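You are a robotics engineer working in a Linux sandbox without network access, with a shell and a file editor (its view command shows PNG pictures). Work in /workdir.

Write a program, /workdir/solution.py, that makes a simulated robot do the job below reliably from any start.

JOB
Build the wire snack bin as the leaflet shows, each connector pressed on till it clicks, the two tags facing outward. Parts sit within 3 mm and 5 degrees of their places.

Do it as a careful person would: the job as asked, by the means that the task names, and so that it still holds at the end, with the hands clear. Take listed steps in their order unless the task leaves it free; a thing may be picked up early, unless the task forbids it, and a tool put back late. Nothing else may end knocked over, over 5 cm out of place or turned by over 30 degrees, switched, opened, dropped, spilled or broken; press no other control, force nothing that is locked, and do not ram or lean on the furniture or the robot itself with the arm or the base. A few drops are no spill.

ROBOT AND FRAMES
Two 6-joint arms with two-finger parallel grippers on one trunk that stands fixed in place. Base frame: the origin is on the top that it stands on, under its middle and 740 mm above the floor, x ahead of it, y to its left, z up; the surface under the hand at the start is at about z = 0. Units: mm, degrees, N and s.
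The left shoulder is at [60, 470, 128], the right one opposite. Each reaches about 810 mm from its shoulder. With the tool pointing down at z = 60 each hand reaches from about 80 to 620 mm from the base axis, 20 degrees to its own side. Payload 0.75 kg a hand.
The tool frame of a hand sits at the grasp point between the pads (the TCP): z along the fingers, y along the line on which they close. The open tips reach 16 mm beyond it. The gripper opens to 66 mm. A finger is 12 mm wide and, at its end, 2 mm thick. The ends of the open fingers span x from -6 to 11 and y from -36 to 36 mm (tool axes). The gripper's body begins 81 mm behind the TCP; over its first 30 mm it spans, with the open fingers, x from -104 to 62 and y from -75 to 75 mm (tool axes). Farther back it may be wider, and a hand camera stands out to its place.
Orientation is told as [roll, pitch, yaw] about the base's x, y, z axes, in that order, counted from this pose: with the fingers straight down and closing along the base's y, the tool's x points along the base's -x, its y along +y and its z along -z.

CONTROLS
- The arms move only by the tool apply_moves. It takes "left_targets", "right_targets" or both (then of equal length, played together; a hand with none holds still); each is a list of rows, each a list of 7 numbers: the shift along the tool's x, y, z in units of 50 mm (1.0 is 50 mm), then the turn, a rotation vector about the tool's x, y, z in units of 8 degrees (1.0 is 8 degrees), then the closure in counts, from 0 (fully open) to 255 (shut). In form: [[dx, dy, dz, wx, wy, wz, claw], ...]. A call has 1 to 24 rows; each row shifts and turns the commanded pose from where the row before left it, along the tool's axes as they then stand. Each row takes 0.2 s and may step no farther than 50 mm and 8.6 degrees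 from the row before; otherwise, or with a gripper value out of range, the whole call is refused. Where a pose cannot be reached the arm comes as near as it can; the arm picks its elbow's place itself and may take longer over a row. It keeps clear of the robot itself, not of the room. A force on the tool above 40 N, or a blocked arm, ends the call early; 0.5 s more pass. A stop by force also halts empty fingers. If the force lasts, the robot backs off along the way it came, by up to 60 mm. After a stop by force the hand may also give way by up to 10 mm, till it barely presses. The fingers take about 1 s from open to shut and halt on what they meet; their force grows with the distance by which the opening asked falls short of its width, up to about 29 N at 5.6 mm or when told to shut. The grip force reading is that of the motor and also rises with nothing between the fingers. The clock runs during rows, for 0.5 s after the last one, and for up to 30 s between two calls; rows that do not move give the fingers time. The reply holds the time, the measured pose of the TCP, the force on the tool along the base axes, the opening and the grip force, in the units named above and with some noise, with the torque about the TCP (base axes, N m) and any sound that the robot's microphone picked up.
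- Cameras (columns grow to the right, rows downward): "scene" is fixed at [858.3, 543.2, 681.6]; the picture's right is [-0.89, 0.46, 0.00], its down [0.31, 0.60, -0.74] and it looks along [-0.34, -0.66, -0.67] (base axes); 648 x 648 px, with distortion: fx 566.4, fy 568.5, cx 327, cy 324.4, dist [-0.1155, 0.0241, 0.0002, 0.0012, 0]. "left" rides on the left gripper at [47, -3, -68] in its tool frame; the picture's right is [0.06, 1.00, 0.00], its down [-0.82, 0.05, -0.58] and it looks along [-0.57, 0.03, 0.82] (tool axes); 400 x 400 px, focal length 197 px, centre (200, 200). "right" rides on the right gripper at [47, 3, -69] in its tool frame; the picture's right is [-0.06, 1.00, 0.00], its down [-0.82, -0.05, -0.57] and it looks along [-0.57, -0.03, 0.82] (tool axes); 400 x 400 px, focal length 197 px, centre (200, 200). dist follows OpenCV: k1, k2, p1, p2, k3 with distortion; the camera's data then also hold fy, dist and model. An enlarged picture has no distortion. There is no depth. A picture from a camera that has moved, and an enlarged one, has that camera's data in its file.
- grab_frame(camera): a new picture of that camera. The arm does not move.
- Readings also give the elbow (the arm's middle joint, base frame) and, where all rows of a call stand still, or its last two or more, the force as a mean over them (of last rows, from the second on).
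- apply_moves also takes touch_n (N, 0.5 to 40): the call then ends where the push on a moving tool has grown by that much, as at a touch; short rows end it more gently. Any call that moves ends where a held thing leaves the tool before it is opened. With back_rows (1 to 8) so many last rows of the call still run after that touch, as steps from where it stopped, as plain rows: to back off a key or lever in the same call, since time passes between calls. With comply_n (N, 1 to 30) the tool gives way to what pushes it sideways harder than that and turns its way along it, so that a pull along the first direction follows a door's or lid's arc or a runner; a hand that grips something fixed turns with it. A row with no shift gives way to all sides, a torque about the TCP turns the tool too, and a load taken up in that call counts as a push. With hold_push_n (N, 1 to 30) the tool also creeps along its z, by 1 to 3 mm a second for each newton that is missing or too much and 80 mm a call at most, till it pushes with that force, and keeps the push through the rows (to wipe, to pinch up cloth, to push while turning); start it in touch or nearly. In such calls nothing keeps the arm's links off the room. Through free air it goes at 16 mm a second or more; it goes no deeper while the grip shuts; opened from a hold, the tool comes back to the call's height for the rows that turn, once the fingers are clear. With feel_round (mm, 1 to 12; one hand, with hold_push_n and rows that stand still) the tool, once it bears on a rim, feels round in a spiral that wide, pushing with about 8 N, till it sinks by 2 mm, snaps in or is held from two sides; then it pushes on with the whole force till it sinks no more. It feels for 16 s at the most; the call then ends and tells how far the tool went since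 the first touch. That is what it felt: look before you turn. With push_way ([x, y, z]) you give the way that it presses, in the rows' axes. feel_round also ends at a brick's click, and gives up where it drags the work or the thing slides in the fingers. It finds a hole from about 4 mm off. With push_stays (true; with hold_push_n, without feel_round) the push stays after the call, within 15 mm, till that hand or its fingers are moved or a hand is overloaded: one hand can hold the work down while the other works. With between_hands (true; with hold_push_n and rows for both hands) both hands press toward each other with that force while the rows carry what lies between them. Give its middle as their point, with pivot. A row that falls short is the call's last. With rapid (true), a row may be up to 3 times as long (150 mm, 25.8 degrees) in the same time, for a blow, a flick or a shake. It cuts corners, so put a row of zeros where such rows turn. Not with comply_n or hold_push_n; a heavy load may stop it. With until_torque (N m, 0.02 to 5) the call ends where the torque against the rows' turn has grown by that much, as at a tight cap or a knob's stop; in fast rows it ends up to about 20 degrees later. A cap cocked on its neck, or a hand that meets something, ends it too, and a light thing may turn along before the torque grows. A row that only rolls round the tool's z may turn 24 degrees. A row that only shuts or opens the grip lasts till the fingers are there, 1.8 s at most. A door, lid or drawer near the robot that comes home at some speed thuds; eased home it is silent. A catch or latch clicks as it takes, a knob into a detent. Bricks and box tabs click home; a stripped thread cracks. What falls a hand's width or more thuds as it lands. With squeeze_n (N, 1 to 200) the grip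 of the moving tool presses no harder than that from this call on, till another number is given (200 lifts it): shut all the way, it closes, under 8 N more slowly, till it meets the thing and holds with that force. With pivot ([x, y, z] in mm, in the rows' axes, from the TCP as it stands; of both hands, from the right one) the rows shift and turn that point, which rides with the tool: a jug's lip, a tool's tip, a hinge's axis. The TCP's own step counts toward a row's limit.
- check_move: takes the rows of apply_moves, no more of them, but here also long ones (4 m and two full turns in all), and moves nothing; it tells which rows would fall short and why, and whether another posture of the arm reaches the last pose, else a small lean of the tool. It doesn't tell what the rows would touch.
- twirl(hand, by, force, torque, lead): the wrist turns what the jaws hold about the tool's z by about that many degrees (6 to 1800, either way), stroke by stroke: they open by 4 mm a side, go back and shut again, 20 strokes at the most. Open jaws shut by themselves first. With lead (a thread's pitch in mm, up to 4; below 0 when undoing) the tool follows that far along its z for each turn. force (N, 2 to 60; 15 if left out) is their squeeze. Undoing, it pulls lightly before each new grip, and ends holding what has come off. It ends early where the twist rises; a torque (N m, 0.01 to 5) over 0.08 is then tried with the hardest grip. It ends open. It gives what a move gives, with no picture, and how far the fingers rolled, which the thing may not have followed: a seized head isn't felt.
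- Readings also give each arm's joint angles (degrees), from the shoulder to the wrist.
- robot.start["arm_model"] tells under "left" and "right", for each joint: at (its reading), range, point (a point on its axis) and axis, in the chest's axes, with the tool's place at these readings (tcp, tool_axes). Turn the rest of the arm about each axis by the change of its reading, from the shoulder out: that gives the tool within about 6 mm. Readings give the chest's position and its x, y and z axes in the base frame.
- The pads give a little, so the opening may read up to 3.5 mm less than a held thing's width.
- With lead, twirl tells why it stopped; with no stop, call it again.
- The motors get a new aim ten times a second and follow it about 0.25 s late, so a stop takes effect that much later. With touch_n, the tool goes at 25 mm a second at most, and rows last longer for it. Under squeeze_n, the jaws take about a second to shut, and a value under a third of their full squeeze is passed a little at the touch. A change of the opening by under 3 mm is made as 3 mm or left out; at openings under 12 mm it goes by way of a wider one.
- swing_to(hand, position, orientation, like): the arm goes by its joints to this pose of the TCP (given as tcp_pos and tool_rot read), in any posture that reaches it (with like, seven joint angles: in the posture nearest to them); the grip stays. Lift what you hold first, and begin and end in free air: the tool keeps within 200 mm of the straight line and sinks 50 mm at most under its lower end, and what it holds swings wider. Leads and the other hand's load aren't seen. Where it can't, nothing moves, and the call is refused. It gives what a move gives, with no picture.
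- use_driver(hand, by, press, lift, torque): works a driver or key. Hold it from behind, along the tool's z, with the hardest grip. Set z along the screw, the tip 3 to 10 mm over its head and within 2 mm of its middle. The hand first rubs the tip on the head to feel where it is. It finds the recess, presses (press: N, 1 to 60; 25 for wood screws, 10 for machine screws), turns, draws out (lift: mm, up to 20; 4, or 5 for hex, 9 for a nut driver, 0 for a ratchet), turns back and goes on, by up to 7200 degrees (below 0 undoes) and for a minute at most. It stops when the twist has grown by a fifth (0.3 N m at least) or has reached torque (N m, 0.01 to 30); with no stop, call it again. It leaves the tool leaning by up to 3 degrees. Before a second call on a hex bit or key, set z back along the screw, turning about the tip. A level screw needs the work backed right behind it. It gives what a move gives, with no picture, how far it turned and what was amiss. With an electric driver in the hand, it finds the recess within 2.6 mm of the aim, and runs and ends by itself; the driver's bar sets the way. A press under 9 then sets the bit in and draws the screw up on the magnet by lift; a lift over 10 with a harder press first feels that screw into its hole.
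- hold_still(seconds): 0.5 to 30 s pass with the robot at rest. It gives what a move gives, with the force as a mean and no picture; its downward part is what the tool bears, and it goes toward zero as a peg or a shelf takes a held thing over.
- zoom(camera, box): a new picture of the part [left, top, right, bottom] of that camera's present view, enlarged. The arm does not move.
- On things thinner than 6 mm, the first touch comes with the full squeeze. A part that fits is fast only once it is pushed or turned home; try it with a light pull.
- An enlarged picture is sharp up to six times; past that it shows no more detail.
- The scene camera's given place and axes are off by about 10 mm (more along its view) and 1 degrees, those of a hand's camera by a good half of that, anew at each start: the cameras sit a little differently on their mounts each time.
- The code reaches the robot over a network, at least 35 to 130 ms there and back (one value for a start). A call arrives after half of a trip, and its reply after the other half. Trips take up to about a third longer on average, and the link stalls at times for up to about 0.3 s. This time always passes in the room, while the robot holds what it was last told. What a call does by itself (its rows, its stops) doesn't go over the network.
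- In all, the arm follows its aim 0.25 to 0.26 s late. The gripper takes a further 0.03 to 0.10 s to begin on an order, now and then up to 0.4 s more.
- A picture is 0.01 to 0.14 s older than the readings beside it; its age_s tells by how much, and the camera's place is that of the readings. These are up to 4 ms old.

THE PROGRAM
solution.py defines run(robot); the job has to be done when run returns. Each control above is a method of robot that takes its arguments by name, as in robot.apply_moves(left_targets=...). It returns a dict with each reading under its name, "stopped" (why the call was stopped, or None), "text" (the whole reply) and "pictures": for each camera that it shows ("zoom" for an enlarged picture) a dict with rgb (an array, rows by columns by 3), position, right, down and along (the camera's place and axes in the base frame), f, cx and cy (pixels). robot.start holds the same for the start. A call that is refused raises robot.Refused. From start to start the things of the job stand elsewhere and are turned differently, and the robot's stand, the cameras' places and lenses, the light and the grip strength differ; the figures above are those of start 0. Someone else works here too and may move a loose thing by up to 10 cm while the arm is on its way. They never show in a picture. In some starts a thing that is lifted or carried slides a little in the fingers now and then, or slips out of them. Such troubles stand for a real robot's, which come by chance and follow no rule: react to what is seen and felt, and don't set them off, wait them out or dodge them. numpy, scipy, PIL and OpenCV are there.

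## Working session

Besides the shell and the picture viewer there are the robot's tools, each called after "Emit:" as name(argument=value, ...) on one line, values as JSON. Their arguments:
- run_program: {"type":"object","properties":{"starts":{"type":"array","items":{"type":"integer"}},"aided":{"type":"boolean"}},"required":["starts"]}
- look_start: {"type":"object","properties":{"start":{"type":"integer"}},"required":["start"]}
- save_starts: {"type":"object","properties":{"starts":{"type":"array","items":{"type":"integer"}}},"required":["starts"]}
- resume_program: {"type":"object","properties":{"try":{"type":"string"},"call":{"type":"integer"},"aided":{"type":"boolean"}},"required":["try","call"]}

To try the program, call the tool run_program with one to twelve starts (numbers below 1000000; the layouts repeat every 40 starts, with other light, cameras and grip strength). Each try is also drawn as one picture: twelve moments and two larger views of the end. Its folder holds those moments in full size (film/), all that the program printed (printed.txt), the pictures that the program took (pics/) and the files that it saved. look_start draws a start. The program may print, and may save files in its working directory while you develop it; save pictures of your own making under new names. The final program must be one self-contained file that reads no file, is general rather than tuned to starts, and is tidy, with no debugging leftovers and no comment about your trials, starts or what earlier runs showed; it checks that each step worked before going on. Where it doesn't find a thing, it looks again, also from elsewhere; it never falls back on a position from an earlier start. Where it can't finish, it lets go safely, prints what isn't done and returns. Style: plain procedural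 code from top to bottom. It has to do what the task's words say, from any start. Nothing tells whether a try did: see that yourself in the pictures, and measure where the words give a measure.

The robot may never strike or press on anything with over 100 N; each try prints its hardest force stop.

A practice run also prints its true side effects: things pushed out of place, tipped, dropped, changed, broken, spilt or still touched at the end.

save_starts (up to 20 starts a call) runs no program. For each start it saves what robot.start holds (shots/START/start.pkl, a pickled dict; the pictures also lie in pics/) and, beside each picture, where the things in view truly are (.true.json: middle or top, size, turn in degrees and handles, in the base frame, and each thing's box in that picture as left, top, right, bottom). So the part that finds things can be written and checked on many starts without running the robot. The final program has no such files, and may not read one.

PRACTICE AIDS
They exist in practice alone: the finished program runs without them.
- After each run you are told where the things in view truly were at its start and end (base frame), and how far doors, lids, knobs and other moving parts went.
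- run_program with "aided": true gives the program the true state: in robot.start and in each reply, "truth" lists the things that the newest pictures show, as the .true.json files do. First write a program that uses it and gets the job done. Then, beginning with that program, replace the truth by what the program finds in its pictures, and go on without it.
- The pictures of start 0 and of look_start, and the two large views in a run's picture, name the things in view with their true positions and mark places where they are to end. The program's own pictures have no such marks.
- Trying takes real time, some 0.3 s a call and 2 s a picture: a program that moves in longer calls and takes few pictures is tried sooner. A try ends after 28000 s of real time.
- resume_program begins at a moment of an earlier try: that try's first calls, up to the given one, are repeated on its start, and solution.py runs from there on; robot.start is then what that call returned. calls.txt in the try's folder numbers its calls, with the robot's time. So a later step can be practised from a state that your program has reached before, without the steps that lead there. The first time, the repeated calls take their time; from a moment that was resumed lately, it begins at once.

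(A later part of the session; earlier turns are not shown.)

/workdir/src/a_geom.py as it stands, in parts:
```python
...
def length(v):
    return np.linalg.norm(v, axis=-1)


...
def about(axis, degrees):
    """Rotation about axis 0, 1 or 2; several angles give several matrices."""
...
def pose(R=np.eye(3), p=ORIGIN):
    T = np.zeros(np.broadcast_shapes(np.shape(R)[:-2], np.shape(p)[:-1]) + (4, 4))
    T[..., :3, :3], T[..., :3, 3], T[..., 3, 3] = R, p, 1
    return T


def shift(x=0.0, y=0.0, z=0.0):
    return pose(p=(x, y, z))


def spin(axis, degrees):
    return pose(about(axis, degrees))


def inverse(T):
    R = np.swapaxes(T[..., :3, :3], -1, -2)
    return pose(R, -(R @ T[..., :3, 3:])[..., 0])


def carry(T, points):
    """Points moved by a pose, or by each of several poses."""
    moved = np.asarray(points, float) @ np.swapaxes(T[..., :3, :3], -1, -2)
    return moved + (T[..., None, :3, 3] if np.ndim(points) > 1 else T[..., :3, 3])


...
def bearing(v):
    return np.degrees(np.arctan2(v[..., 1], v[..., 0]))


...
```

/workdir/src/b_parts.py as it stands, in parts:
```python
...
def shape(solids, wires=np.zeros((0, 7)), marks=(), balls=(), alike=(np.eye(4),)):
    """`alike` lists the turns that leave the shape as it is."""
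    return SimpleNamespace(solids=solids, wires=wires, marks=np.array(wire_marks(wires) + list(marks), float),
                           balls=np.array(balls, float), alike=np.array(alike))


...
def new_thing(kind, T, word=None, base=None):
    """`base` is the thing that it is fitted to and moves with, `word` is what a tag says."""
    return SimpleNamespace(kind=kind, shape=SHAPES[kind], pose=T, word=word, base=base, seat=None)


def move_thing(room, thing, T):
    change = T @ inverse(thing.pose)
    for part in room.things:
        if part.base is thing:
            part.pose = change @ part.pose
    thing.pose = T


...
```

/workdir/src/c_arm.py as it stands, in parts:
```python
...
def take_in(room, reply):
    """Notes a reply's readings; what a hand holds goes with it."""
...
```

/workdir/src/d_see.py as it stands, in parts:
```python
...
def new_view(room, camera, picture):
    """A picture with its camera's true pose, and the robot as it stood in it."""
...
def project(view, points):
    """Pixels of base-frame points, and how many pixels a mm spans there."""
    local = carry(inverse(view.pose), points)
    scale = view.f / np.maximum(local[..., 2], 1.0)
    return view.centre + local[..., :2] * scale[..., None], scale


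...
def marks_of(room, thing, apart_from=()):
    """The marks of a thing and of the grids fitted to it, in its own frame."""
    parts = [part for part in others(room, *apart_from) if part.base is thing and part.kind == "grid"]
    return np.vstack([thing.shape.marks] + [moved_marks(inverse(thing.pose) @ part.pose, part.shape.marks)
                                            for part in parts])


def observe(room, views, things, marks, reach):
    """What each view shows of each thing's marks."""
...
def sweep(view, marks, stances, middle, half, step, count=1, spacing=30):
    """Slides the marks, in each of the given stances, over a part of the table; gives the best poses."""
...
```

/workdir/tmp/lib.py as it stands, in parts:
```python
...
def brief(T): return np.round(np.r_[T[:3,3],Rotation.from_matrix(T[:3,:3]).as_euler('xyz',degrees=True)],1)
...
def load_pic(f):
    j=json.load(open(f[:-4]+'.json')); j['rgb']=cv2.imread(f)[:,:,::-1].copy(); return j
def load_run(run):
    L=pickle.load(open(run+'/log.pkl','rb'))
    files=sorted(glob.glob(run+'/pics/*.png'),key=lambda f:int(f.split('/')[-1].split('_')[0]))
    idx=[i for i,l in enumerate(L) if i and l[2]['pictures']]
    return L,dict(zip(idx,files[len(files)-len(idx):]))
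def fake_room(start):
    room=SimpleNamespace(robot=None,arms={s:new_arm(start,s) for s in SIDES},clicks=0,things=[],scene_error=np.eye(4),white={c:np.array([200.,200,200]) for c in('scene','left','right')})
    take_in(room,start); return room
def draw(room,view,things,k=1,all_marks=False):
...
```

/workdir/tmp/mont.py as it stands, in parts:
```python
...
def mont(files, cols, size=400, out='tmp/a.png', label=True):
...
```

```bash
cd /workdir; cat > tmp/s0.py <<'EOF'
exec(open('tmp/lib.py').read())
ims=[]
def resid(room,views,thing):
    # mean offset (mm) of each straight edge group, to check the sizes
    m=thing.shape.marks; out={}
    for seen in observe(room,views,[thing],[m],2.5):
        v=views[seen.view]; P=carry(thing.pose,seen.points); uv,sc=project(v,P); e=((seen.found-uv)*seen.across).sum(1)
        for p,ee,ac,s_,c,Pw,u in zip(seen.points,e,seen.across,sc,seen.counts,P,uv):
            if not c: continue
            mk=m[np.argmin(length(m[:,:3]-p)+0)]; d=np.abs(mk[3:6]).argmax(); ax=1 if d==0 else 0
            if thing.kind=='leaflet': ax=1 if d!=1 else 2
            dirv=np.eye(3)[ax] if ax<2 else about(1,-30.5)[:,2]
            g=(project(v,Pw+thing.pose[:3,:3]@dirv)[0]-u)@ac
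            key=(ax,round(p[ax],1),round(p[2]) if thing.kind!='leaflet' and d!=2 else 0)
            if abs(g)>.3*s_: out.setdefault(key,[]).append(ee/g)
    return {k:round(float(np.median(x)),1) for k,x in sorted(out.items()) if len(x)>4}
for s in (2,8,9,10,11,17):
    L,F=load_run(f'runs/014_start{s}'); room=fake_room(L[0][2]); take_in(room,L[4][2]); tr=L[0][2]['truth']
    V=[new_view(room,'scene',load_pic(F[i])) for i in range(6,11)]; v=V[0]; t0=time.time()
    sc,T=sweep(v,SHAPES['floor'].marks[::2],spin(2,np.arange(0,180,2.)),(490,30),(190,300),2.5)[0]; fl=new_thing('floor',T); room.things.append(fl)
    r=fit(room,[v,V[1]],[fl],[(30,30,30,2,2,8)],(5,3,2,1)); t=[t for t in tr if 'floor' in t['name']][0]; print(s,'floor',round(sc,2),r,brief(fl.pose))
    yaw=bearing(fl.pose[:3,0]); yaw+=(t['yaw']-yaw+90)%180-90; G=pose(about(2,yaw),[*t['centre'][:2],0]); room.scene_error=inverse(v.pose)@G@inverse(fl.pose)@v.pose; fl.pose=G
    V=[new_view(room,'scene',load_pic(F[i])) for i in range(6,11)]; v=V[0]
    rk=new_thing('rack',np.eye(4)); room.things+=[rk]+[new_thing('grid',S,base=rk) for S in RACK_SLOTS]; t0=time.time()
    m=marks_of(room,rk); m=m[(m[:,2]>70)&(m[:,RADIUS]>1.5)|(m[:,RADIUS]==0)&(m[:,2]>8)]
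    C=sweep(v,m,spin(2,np.arange(-45,45,2.)),(500,-240),(150,230),2.5,2); move_thing(room,rk,C[0][1])
    r=fit(room,[v,V[2]],[rk],[RESTING],(3,2,1)); t=[t for t in tr if 'wire grid' in t['name']][3]; print('   rack',[round(c[0],2) for c in C],r,brief(rk.pose),t['centre'],t['yaw'],resid(room,[V[2]],rk))
    C=sweep(V[4],SHAPES['leaflet'].marks,spin(2,np.arange(-40,40,1.)),(300,30),(130,300),2.5,3); lf=new_thing('leaflet',C[0][1]); room.things.append(lf)
    r=fit(room,[V[4]],[lf],[(15,15,2,.3,2,5)],(6,3,1.5)); print('   leaf',[round(c[0],2) for c in C],r,brief(lf.pose),resid(room,[V[4]],lf))
    m=SHAPES['board'].marks
    sc,T=sweep(v,m[m[:,2]>8],spin(2,np.arange(-45,45,2.)),(500,300),(150,230),2.5)[0]; bd=new_thing('board',T); room.things.append(bd)
    r=fit(room,[V[3]],[bd],[RESTING]); print('   board',round(sc,2),r,brief(bd.pose),resid(room,[V[3]],bd))
    m=SHAPES['connector'].marks; m=m[(m[:,FACE_A]!=m[:,FACE_B]).any(1)]
    C=sweep(V[3],m,[shift(z=19)],bd.pose[:2,3],(200,200),1.5,9); print('   conn',[round(c[0],2) for c in C])
    cs=[new_thing('connector',c[1]) for c in C[:6]]; room.things+=cs
    ims.append(draw(room,v,[fl,rk,lf,bd]+cs))
mont(ims,3,480)
EOF
rm -f tmp/a.png; python3 tmp/s0.py | sed 's/np.float64//g; s/\(0\.[0-9][0-9]\)[0-9]*/\1/g'
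```

```text
2 floor 0.52 [(442, (1.0))] [485.   31.6  -3.9  -0.   -0.4 148.6]
   rack [0.39, 0.35] [(875, (0.96))] [ 469.7 -278.2    1.1   -0.1   -0.2    9.2] [471.0, -277.0, 67.0] 99.0 {(0, (-139.5), 9): 0.1, (0, (139.5), 0): -1.3, (0, (139.5), 9): 0.1, (1, (-75.0), 0): 0.2, (1, (-75.0), 9): -1.1, (1, (75.0), 9): -0.5}
   leaf [0.22, 0.22, 0.2] [(160, (0.83))] [281.3 -20.    8.3  -0.7  -0.6  -1.7] {(1, (-202.0), 0): 0.5, (1, (-101.0), 0): -0.3, (1, (0.0), 0): -0.2, (1, (101.0), 0): 0.1, (1, (202.0), 0): 0.1, (2, (7.0), 0): -0.1, (2, (119.0), 0): -0.1, (2, (231.1), 0): 0.7}
   board 0.32 [(135, (0.48))] [476.4 308.    1.5   0.2  -0.2  -0.2] {(0, (-128.0), 9): -0.1, (0, (-100.0), 0): 1.3, (0, (-96.0), 0): -1.7, (0, (-96.0), 9): -2.0, (0, (-96.0), 46): -1.0, (0, (128.0), 0): 0.2, (0, (128.0), 9): 2.1, (1, (-88.5), 0): 0.1, (1, (-88.5), 9): -1.5, (1, (88.5), 9): 0.4}
   conn [0.54, 0.51, 0.45, 0.4, 0.38, 0.38, 0.32, 0.22, 0.19]
8 floor 0.42 [(0, (0.0))] [575.   97.5   0.    0.    0.   90. ]
   rack [0.3, 0.25] [(826, (0.95))] [ 528.2 -221.7  -13.     0.6   -0.3   16. ] [533.0, -223.0, 67.0] 106.0 {(0, (139.5), 9): 0.0, (1, (-75.0), 9): 1.6, (1, (75.0), 9): 0.4}
   leaf [0.19, 0.18, 0.16] [(160, (0.59))] [289.1 132.7   2.3   0.6   0.1  14.2] {(1, (-202.0), 0): 0.2, (1, (-101.0), 0): -0.4, (1, (0.0), 0): -0.0, (1, (101.0), 0): 0.3, (1, (202.0), 0): -0.1, (2, (231.1), 0): 0.0}
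   board 0.29 [(110, (0.50))] [520.3 357.5   1.4   0.1  -0.2  -2.8] {(0, (-128.0), 9): 0.4, (0, (-100.0), 46): -0.1, (0, (-96.0), 0): -0.5, (0, (-96.0), 9): -1.4, (0, (-96.0), 46): -0.5, (0, (128.0), 0): -0.5, (0, (128.0), 9): 0.6, (1, (-88.5), 9): -0.2, (1, (88.5), 9): 0.6}
   conn [0.46, 0.45, 0.44, 0.4, 0.39, 0.36, 0.35, 0.31, 0.23]
9 floor 0.43 [(446, (0.97))] [456.2   9.8   6.9   0.2   0.7   6.9]
   rack [0.41, 0.33] [(881, (0.94))] [ 473.4 -216.8    2.2   -0.3   -0.3   10. ] [473.0, -216.0, 67.0] 100.0 {(0, (-139.5), 9): 0.2, (0, (139.5), 0): -1.6, (0, (139.5), 9): 0.3, (1, (75.0), 0): -0.2, (1, (75.0), 9): 0.7}
   leaf [0.22, 0.19, 0.18] [(159, (0.88))] [278.3  91.5   5.6   0.   -1.4  -4.3] {(1, (-202.0), 0): 0.3, (1, (-101.0), 0): -0.3, (1, (0.0), 0): 0.0, (1, (101.0), 0): 0.1, (1, (202.0), 0): -0.5, (2, (7.0), 0): 0.1, (2, (119.0), 0): -0.3, (2, (231.1), 0): 0.2}
   board 0.31 [(134, (0.29))] [474.9 309.8   0.8   0.1   0.2   0.5] {(0, (-128.0), 9): -0.7, (0, (-100.0), 0): 5.2, (0, (-100.0), 46): 1.6, (0, (-96.0), 0): -0.8, (0, (-96.0), 9): -0.2, (0, (-96.0), 46): -2.2, (0, (128.0), 0): -0.0, (0, (128.0), 9): 1.3, (1, (-88.5), 0): -0.3, (1, (-88.5), 9): -1.0, (1, (88.5), 9): 0.8}
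   conn [0.52, 0.42, 0.42, 0.37, 0.29, 0.26, 0.25, 0.23, 0.18]
10 floor 0.45 [(444, (0.99))] [538.   91.5  17.7  -0.4   0.8  22. ]
   rack [0.41, 0.33] [(829, (0.96))] [ 521.  -169.4    1.     0.2   -0.3   -3.5] [523.0, -169.0, 67.0] 87.0 {(0, (139.5), 0): -1.4, (0, (139.5), 9): 0.2, (1, (-75.0), 9): 0.5, (1, (75.0), 0): -0.2, (1, (75.0), 9): 0.1}
   leaf [0.3, 0.24, 0.21] [(160, (0.85))] [344.3 -39.1   6.7   0.7  -1.2   0.3] {(1, (-202.0), 0): 0.2, (1, (-101.0), 0): -0.1, (1, (0.0), 0): 0.2, (1, (101.0), 0): 0.2, (1, (202.0), 0): -0.6, (2, (7.0), 0): -0.0, (2, (119.0), 0): -0.2, (2, (231.1), 0): 0.5}
   board 0.28 [(134, (0.40))] [537.2 359.5   0.7  -0.1   0.3   0.9] {(0, (-128.0), 9): -0.2, (0, (-100.0), 46): 2.0, (0, (-96.0), 0): -0.4, (0, (-96.0), 9): -0.4, (0, (-96.0), 46): -1.6, (0, (128.0), 0): 0.1, (0, (128.0), 9): 1.9, (1, (-88.5), 0): -0.2, (1, (-88.5), 9): -0.8}
   conn [0.44, 0.42, 0.39, 0.36, 0.35, 0.28, 0.27, 0.22, 0.19]
11 floor 0.49 [(448, (0.99))] [453.3  60.3   0.7  -0.6  -1.1 163.7]
   rack [0.45, 0.39] [(620, (0.97))] [ 481.4 -217.1    1.7   -0.2   -0.4   15.4] [483.0, -217.0, 67.0] 106.0 {(0, (139.5), 0): -0.8, (0, (139.5), 9): 0.0, (1, (-75.0), 9): -0.0, (1, (75.0), 9): 0.0}
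   leaf [0.25, 0.22, 0.21] [(160, (0.88))] [264.2  -7.5   5.1  -0.2  -1.3  -3.7] {(1, (-202.0), 0): 0.6, (1, (-101.0), 0): -0.3, (1, (0.0), 0): -0.0, (1, (101.0), 0): 0.2, (1, (202.0), 0): -0.3, (2, (7.0), 0): 0.1, (2, (119.0), 0): -0.4, (2, (231.1), 0): 0.2}
   board 0.31 [(134, (0.31))] [478.2 310.3   0.6   0.4   0.3  -0.5] {(0, (-128.0), 9): -2.2, (0, (-100.0), 0): 0.3, (0, (-100.0), 46): 0.4, (0, (-96.0), 9): -1.4, (0, (-96.0), 46): 0.5, (0, (128.0), 0): -0.5, (0, (128.0), 9): 0.2, (1, (-88.5), 0): -0.4, (1, (-88.5), 9): -1.2, (1, (88.5), 9): 1.0}
   conn [0.5, 0.49, 0.47, 0.45, 0.37, 0.26, 0.25, 0.23, 0.22]
17 floor 0.47 [(0, (0.0))] [537.5  50.    0.    0.    0.   58. ]
   rack [0.35, 0.3] [(679, (0.79))] [ 536.8 -247.2   -7.7    0.1   -1.3    0.1] [541.0, -250.0, 67.0] 90.0 {(0, (139.5), 9): -0.3, (1, (-75.0), 9): 0.6, (1, (75.0), 9): -0.4}
   leaf [0.2, 0.2, 0.17] [(120, (0.83))] [319.3 214.6 -11.6  -0.5  -1.2  -4.4] {(1, (-202.0), 0): 0.1, (1, (-101.0), 0): -0.1, (1, (0.0), 0): 0.0, (1, (101.0), 0): -0.2, (2, (7.0), 0): 0.4, (2, (119.0), 0): -0.3, (2, (231.1), 0): -0.2}
   board 0.39 [(135, (0.58))] [524.8 356.1  -0.3   0.1  -0.4  -0.1] {(0, (-128.0), 9): 0.2, (0, (-100.0), 46): 1.3, (0, (-96.0), 0): -1.9, (0, (-96.0), 46): -0.5, (0, (128.0), 0): -1.9, (0, (128.0), 9): 0.1, (1, (-88.5), 0): 0.1, (1, (-88.5), 9): -0.7, (1, (88.5), 9): -0.0}
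   conn [0.5, 0.44, 0.44, 0.43, 0.35, 0.35, 0.31, 0.19, 0.17]
```

View /workdir/tmp/a.png

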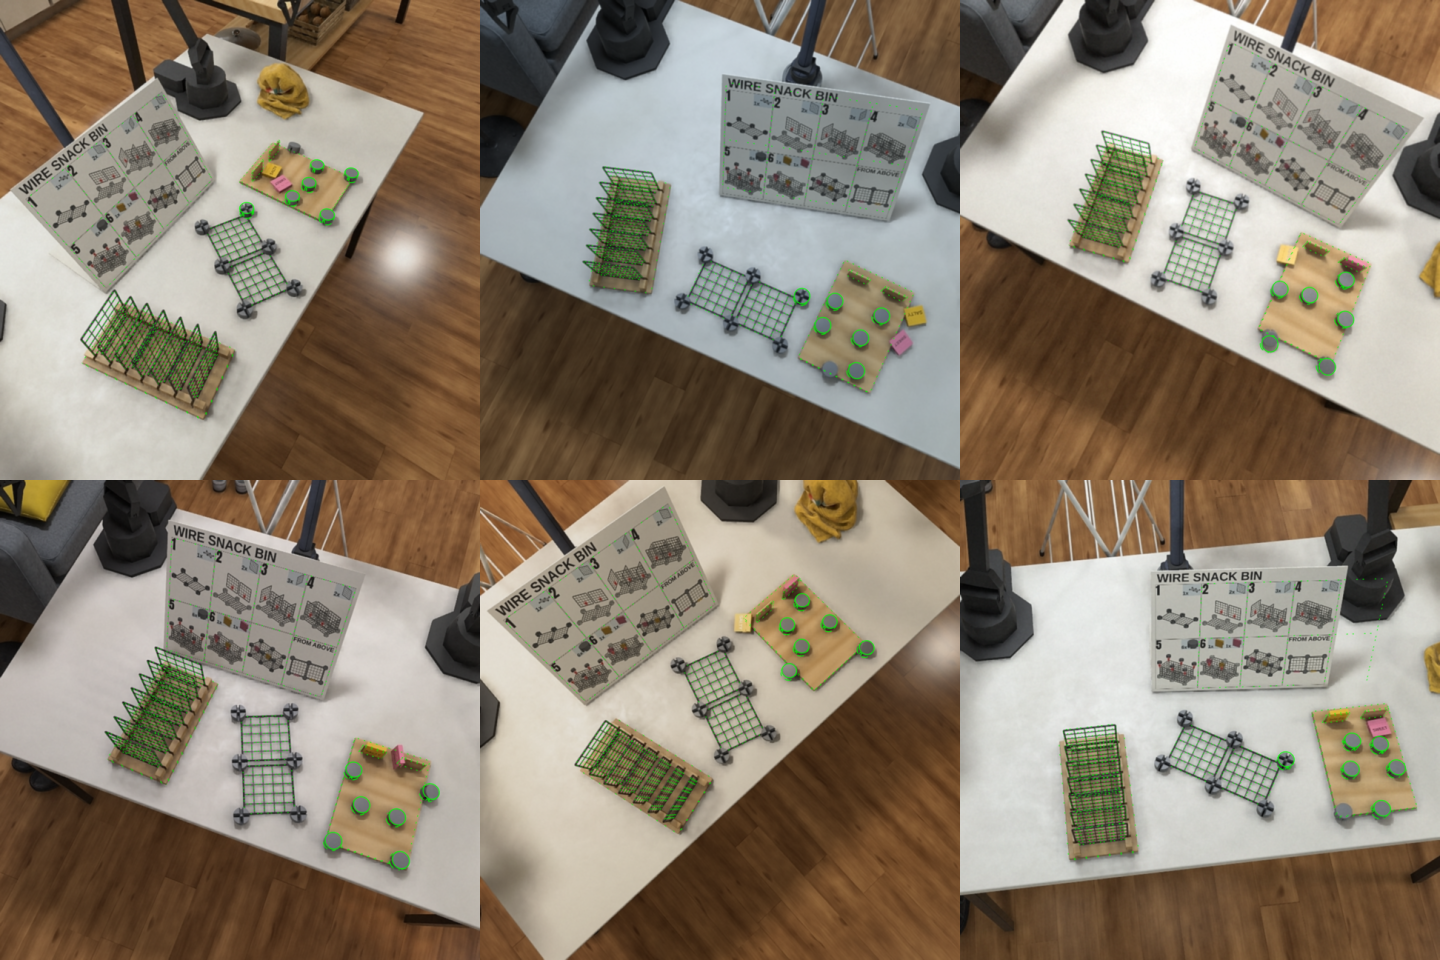

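```bash
cd /workdir && ls -la . src exp tmp runs && wc -l src/*.py && cat src/a_geom.py
```

```text
.:
total 56
drwxr-xr-x  9 agent agent  4096 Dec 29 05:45 .
drwxr-xr-x 22 root  root   4096 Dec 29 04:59 ..
drwxr-xr-x  2 agent agent  4096 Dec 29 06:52 exp
drwxr-xr-x  2 agent agent  4096 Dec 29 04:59 pics
drwxr-xr-x 23 agent agent  4096 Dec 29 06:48 runs
drwxr-xr-x 22 agent agent  4096 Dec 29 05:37 shots
-rw-r--r--  1 agent agent 17334 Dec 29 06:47 solution.py
drwxr-xr-x  2 agent agent  4096 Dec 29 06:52 src
drwxr-xr-x  3 agent agent  4096 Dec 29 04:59 start0
drwxr-xr-x  2 agent agent  4096 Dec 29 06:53 tmp

exp:
total 64
drwxr-xr-x 2 agent agent 4096 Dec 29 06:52 .
drwxr-xr-x 9 agent agent 4096 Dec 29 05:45 ..
-rw-r--r-- 1 agent agent 4490 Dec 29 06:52 a_geom_old.py
-rw-r--r-- 1 agent agent 1660 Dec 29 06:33 devlog.py
-rw-r--r-- 1 agent agent 1631 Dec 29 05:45 e1.py
-rw-r--r-- 1 agent agent 2117 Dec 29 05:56 e2.py
-rw-r--r-- 1 agent agent 2988 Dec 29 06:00 e3.py
-rw-r--r-- 1 agent agent 2511 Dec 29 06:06 e4.py
-rw-r--r-- 1 agent agent 1058 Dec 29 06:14 e5.py
-rw-r--r-- 1 agent agent 2218 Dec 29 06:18 e6.py
-rw-r--r-- 1 agent agent 2550 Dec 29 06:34 e7.py
-rw-r--r-- 1 agent agent 3064 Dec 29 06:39 e8.py
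-rw-r--r-- 1 agent agent 1183 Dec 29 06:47 e9.py
-rw-r--r-- 1 agent agent 4074 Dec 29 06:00 mini.py
-rw-r--r-- 1 agent agent 2474 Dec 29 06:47 mini2.py

runs:
total 92
drwxr-xr-x 23 agent agent 4096 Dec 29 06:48 .
drwxr-xr-x  9 agent agent 4096 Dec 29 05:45 ..
drwxr-xr-x  4 agent agent 4096 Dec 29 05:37 002_start0
drwxr-xr-x  4 agent agent 4096 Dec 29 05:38 003_start4
drwxr-xr-x  4 agent agent 4096 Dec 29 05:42 004_start0
drwxr-xr-x  4 agent agent 4096 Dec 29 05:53 005_start18
drwxr-xr-x  4 agent agent 4096 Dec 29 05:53 005_start5
drwxr-xr-x  4 agent agent 4096 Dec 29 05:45 005_start7
drwxr-xr-x  4 agent agent 4096 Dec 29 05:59 006_start18
drwxr-xr-x  4 agent agent 4096 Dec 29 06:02 007_start18
drwxr-xr-x  4 agent agent 4096 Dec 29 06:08 008_start18
drwxr-xr-x  4 agent agent 4096 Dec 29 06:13 009_start18
drwxr-xr-x  4 agent agent 4096 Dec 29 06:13 009_start5
drwxr-xr-x  4 agent agent 4096 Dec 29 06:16 010_start18
drwxr-xr-x  4 agent agent 4096 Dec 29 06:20 011_start18
drwxr-xr-x  4 agent agent 4096 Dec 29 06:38 012_start18
drwxr-xr-x  4 agent agent 4096 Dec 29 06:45 013_start18
drwxr-xr-x  4 agent agent 4096 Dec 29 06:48 014_start10
drwxr-xr-x  4 agent agent 4096 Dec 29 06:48 014_start11
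drwxr-xr-x  4 agent agent 4096 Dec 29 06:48 014_start17
drwxr-xr-x  4 agent agent 4096 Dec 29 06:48 014_start2
drwxr-xr-x  4 agent agent 4096 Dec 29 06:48 014_start8
drwxr-xr-x  4 agent agent 4096 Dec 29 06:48 014_start9

src:
total 48
drwxr-xr-x 2 agent agent  4096 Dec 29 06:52 .
drwxr-xr-x 9 agent agent  4096 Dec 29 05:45 ..
-rw-r--r-- 1 agent agent  7699 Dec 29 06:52 a_geom.py
-rw-r--r-- 1 agent agent  7517 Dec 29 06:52 b_parts.py
-rw-r--r-- 1 agent agent  7541 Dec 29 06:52 c_arm.py
-rw-r--r-- 1 agent agent 15309 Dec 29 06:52 d_see.py

tmp:
total 14116
drwxr-xr-x 2 agent agent    4096 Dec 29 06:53 .
drwxr-xr-x 9 agent agent    4096 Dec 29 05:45 ..
-rw-r--r-- 1 agent agent 2041449 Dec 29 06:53 a.png
-rw-r--r-- 1 agent agent    1039 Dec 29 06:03 g0.py
-rw-r--r-- 1 agent agent     463 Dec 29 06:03 g1.py
-rw-r--r-- 1 agent agent    1706 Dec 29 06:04 g2.py
-rw-r--r-- 1 agent agent    2301 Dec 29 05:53 k0.py
-rw-r--r-- 1 agent agent    1474 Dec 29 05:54 k1.py
-rw-r--r-- 1 agent agent    1006 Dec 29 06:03 k2.py
-rw-r--r-- 1 agent agent     779 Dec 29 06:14 k3.py
-rw-r--r-- 1 agent agent    1356 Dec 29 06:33 k4.py
-rw-r--r-- 1 agent agent    1063 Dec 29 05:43 leaf.py
-rw-r--r-- 1 agent agent    1565 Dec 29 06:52 lib.py
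-rw-r--r-- 1 agent agent    2956 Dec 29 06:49 m0.py
-rw-r--r-- 1 agent agent     825 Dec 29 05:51 mont.py
-rw-r--r-- 1 agent agent    1074 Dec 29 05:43 ortho.py
-rw-r--r-- 1 agent agent    1189 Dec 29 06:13 plot.py
-rw-r--r-- 1 agent agent    3149 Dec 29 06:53 s0.py
-rw-r--r-- 1 agent agent    1270 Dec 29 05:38 sheet.py
-rw-r--r-- 1 agent agent 4143741 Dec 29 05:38 sheet_a.png
-rw-r--r-- 1 agent agent 4041725 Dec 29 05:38 sheet_b.png
-rw-r--r-- 1 agent agent 4136867 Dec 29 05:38 sheet_c.png
-rw-r--r-- 1 agent agent     602 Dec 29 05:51 t1.py
-rw-r--r-- 1 agent agent    5519 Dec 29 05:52 v0.py
  209 src/a_geom.py
  141 src/b_parts.py
  179 src/c_arm.py
  273 src/d_see.py
  802 total
"""Builds the wire snack bin: seven grids into the floor, six connectors on top, two tags on the front.

Lengths are in mm, angles in degrees, poses are 4 x 4 matrices in the base frame.
"""
import itertools
import math
from types import SimpleNamespace

import cv2
import numpy as np
from scipy.optimize import least_squares
from scipy.spatial.transform import Rotation

# ------------------------------------------------------------------ poses

EX, EY, EZ = np.eye(3)
ORIGIN = np.zeros(3)
TOOL_DOWN = np.diag([-1.0, 1.0, -1.0])
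TO_RADIANS = np.array([1, 1, 1, math.pi / 180, math.pi / 180, math.pi / 180])


def length(v):
    return np.linalg.norm(v, axis=-1)


def unit(v):
    v = np.asarray(v, float)
    return v / np.maximum(length(v), 1e-9)[..., None]


def about(axis, degrees):
    """Rotation about axis 0, 1 or 2; several angles give several matrices."""
    angle = np.radians(degrees)
    R = np.zeros(np.shape(angle) + (3, 3))
    i, j = (axis + 1) % 3, (axis + 2) % 3
    R[..., axis, axis] = 1
    R[..., i, i] = R[..., j, j] = np.cos(angle)
    R[..., j, i] = np.sin(angle)
    R[..., i, j] = -R[..., j, i]
    return R


def turn(vector):
    """Rotation matrix of a rotation vector in radians."""
    return cv2.Rodrigues(np.array(vector, float))[0]


def turn_vector(R):
    return Rotation.from_matrix(R).as_rotvec()


def pose(R=np.eye(3), p=ORIGIN):
    T = np.zeros(np.broadcast_shapes(np.shape(R)[:-2], np.shape(p)[:-1]) + (4, 4))
    T[..., :3, :3], T[..., :3, 3], T[..., 3, 3] = R, p, 1
    return T


def shift(x=0.0, y=0.0, z=0.0):
    return pose(p=(x, y, z))


def spin(axis, degrees):
    return pose(about(axis, degrees))


def inverse(T):
    R = np.swapaxes(T[..., :3, :3], -1, -2)
    return pose(R, -(R @ T[..., :3, 3:])[..., 0])


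def carry(T, points):
    """Points moved by a pose, or by each of several poses."""
    moved = np.asarray(points, float) @ np.swapaxes(T[..., :3, :3], -1, -2)
    return moved + (T[..., None, :3, 3] if np.ndim(points) > 1 else T[..., :3, 3])


def nudge(step):
    """Pose of a step: shift in mm, then rotation vector in radians."""
    return pose(turn(step[3:]), step[:3])


def step_of(T):
    return np.concatenate([T[..., :3, 3], turn_vector(T[..., :3, :3])], axis=-1)


def apart(A, B):
    """Distance and angle between two poses."""
    step = step_of(inverse(A) @ B)
    return length(step[..., :3]), np.degrees(length(step[..., 3:]))


def blend(A, B, share):
    step = turn_vector(A[:3, :3].T @ B[:3, :3])
    return pose(A[:3, :3] @ turn(step * share), A[:3, 3] + share * (B[:3, 3] - A[:3, 3]))


def bearing(v):
    return np.degrees(np.arctan2(v[..., 1], v[..., 0]))


def tool_pose(p, heading, tilt):
    """Fingers at p, pointing down and by `tilt` toward `heading`."""
    return pose(about(2, heading) @ about(1, -np.asarray(tilt)) @ TOOL_DOWN, p)


def every(*values):
    """All combinations of the given values, one array for each."""
    return [axis.ravel() for axis in np.meshgrid(*values, indexing="ij")]


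# ------------------------------------------------------------------ the arms' build

SIDES = ("left", "right")
SIGN = {"left": -1.0, "right": 1.0}
SHOULDER = {"left": np.array([60.0, 470.0, 128.2]), "right": np.array([60.0, -470.0, 128.2])}
UPPER_ARM = np.array([60.0, 0.0, 300.0])
FOREARM, HAND = 300.0, 199.7
JOINT_LOW = np.array([-120.0, -70.0, 30.0, -130.0, 14.0, -168.0])
JOINT_HIGH = np.array([120.0, 65.0, 150.0, 130.0, 120.0, 168.0])


def chain(side, q):
    """Tool pose, and a point and the axis of each joint, at the joint angles q."""
    s = SIGN[side]
    waist = about(2, s * q[..., 0])
    elbow = SHOULDER[side] + waist @ about(1, q[..., 1]) @ UPPER_ARM
    forearm = waist @ about(1, q[..., 1] + q[..., 2])
    wrist = elbow + FOREARM * forearm[..., 2]
    rolled = forearm @ about(2, s * q[..., 3])
    R = rolled @ about(1, q[..., 4]) @ about(2, s * q[..., 5])
    shoulder = np.broadcast_to(SHOULDER[side], elbow.shape)
    points = np.stack([shoulder, shoulder, elbow, wrist, wrist, wrist], axis=-2)
    axes = np.stack([s * waist[..., 2], waist[..., 1], waist[..., 1], s * forearm[..., 2], rolled[..., 1],
                     s * R[..., 2]], axis=-2)
    return pose(R, wrist + HAND * R[..., 2]), points, axes


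def forward(side, q):
    return chain(side, q)[0]


def jacobian(side, q):
    """Motion of the TCP (base axes; mm, radians) for a radian of each joint."""
    T, points, axes = chain(side, q)
    return np.vstack([np.cross(axes, T[:3, 3] - points).T, axes.T])


def joints_for(side, T, like=None):
    """Joint angles for a tool pose, elbow up; NaN where it is too far."""
    s = SIGN[side]
    w = T[..., :3, 3] - HAND * T[..., :3, 2] - SHOULDER[side]
    upper = length(UPPER_ARM)
    cosine = (length(w) ** 2 - upper ** 2 - FOREARM ** 2) / (2 * upper * FOREARM)
    bend, kink = np.arccos(np.where(np.abs(cosine) > 1, np.nan, cosine)), math.atan2(UPPER_ARM[0], UPPER_ARM[2])
    lean = np.arctan2(length(w[..., :2]), w[..., 2]) - np.arctan2(FOREARM * np.sin(bend), upper + FOREARM * cosine)
    waist, shoulder, elbow = bearing(w), np.degrees(lean - kink), np.degrees(bend + kink)
    M = np.swapaxes(about(2, waist) @ about(1, shoulder + elbow), -1, -2) @ T[..., :3, :3]
    pitch = np.degrees(np.arccos(np.clip(M[..., 2, 2], -1, 1)))
    q = np.stack([s * waist, shoulder, elbow, s * bearing(M[..., 2]), pitch,
                  s * bearing(M[..., 2, :] * [-1, 1, 1])], axis=-1)
    if like is not None:
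        q[..., 3::2] += 360 * np.round((like[3::2] - q[..., 3::2]) / 360)
    return q


def posture_cost(q):
    """Infinite beyond the joints' working range; high near its ends and with the arm stretched out."""
    room_left = np.minimum(q - JOINT_LOW, JOINT_HIGH - q)
    cost = (np.maximum(1 - room_left / [20, 20, 30, 40, 25, 25], 0) ** 2) @ [1, 1, 4, 1, 2, 1]
    return np.where((room_left > 0).all(axis=-1), cost + np.abs(q[..., 5]) / 400, np.inf)


def finger_balls():
    """One finger as balls (x, y, z, radius), y counted from its pad."""
    balls = []
    for z in (14.5, 11, 7, 2, -4, -11, -19, -28, -39, -52, -67):
        back = 16 - z
        inner, outer = 0.096 * back, np.interp(back, (0, 46, 71), (2, 21, 26))
        radius = max((outer - inner) / 2, 1.4)
        low, high = -min(6 + 0.38 * back, 34) + radius, min(6 + 0.31 * back, 29) - radius
        count = math.ceil((high - low) / max(4.5, 1.3 * radius)) + 1
        balls += [(x, inner + radius, z, radius) for x in np.linspace(low, high, count)]
    return np.array(balls)


FINGER = finger_balls()
PALM = np.array([(x, y, -94, 15.5) for x in (-23, -3, 17) for y in np.linspace(-63, 63, 7)]
                + [(-10, 0, -125, 35), (-10, 0, -160, 35), (-95, 0, -122, 33), (-55, 0, -110, 20),
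                   (50, 0, -88, 16), (36, 0, -100, 14)])


def hand_balls(opening):
    finger = FINGER + [0, opening / 2, 0, 0]
    return np.vstack([finger, finger * [1, -1, 1, 1], PALM])


def moved_balls(T, balls):
    centres = carry(T, balls[:, :3])
    return np.concatenate([centres, np.broadcast_to(balls[:, 3:], centres.shape[:-1] + (1,))], axis=-1)


def arm_balls(side, q, hand):
    """The whole arm as balls: first those of `hand` (tool frame), then forearm and upper arm."""
    T, points, _ = chain(side, q)
    shoulder, elbow, wrist = points[..., 1:2, :], points[..., 2:3, :], points[..., 3:4, :]
    shares = np.linspace(0, 1, 7, endpoint=False)[:, None]
    links = np.concatenate([wrist + shares * (elbow - wrist), elbow + shares * (shoulder - elbow)], axis=-2)
    radii = np.broadcast_to(np.linspace(40, 54, 14)[:, None], links.shape[:-1] + (1,))
    return np.concatenate([moved_balls(T, hand), np.concatenate([links, radii], axis=-1)], axis=-2)
```

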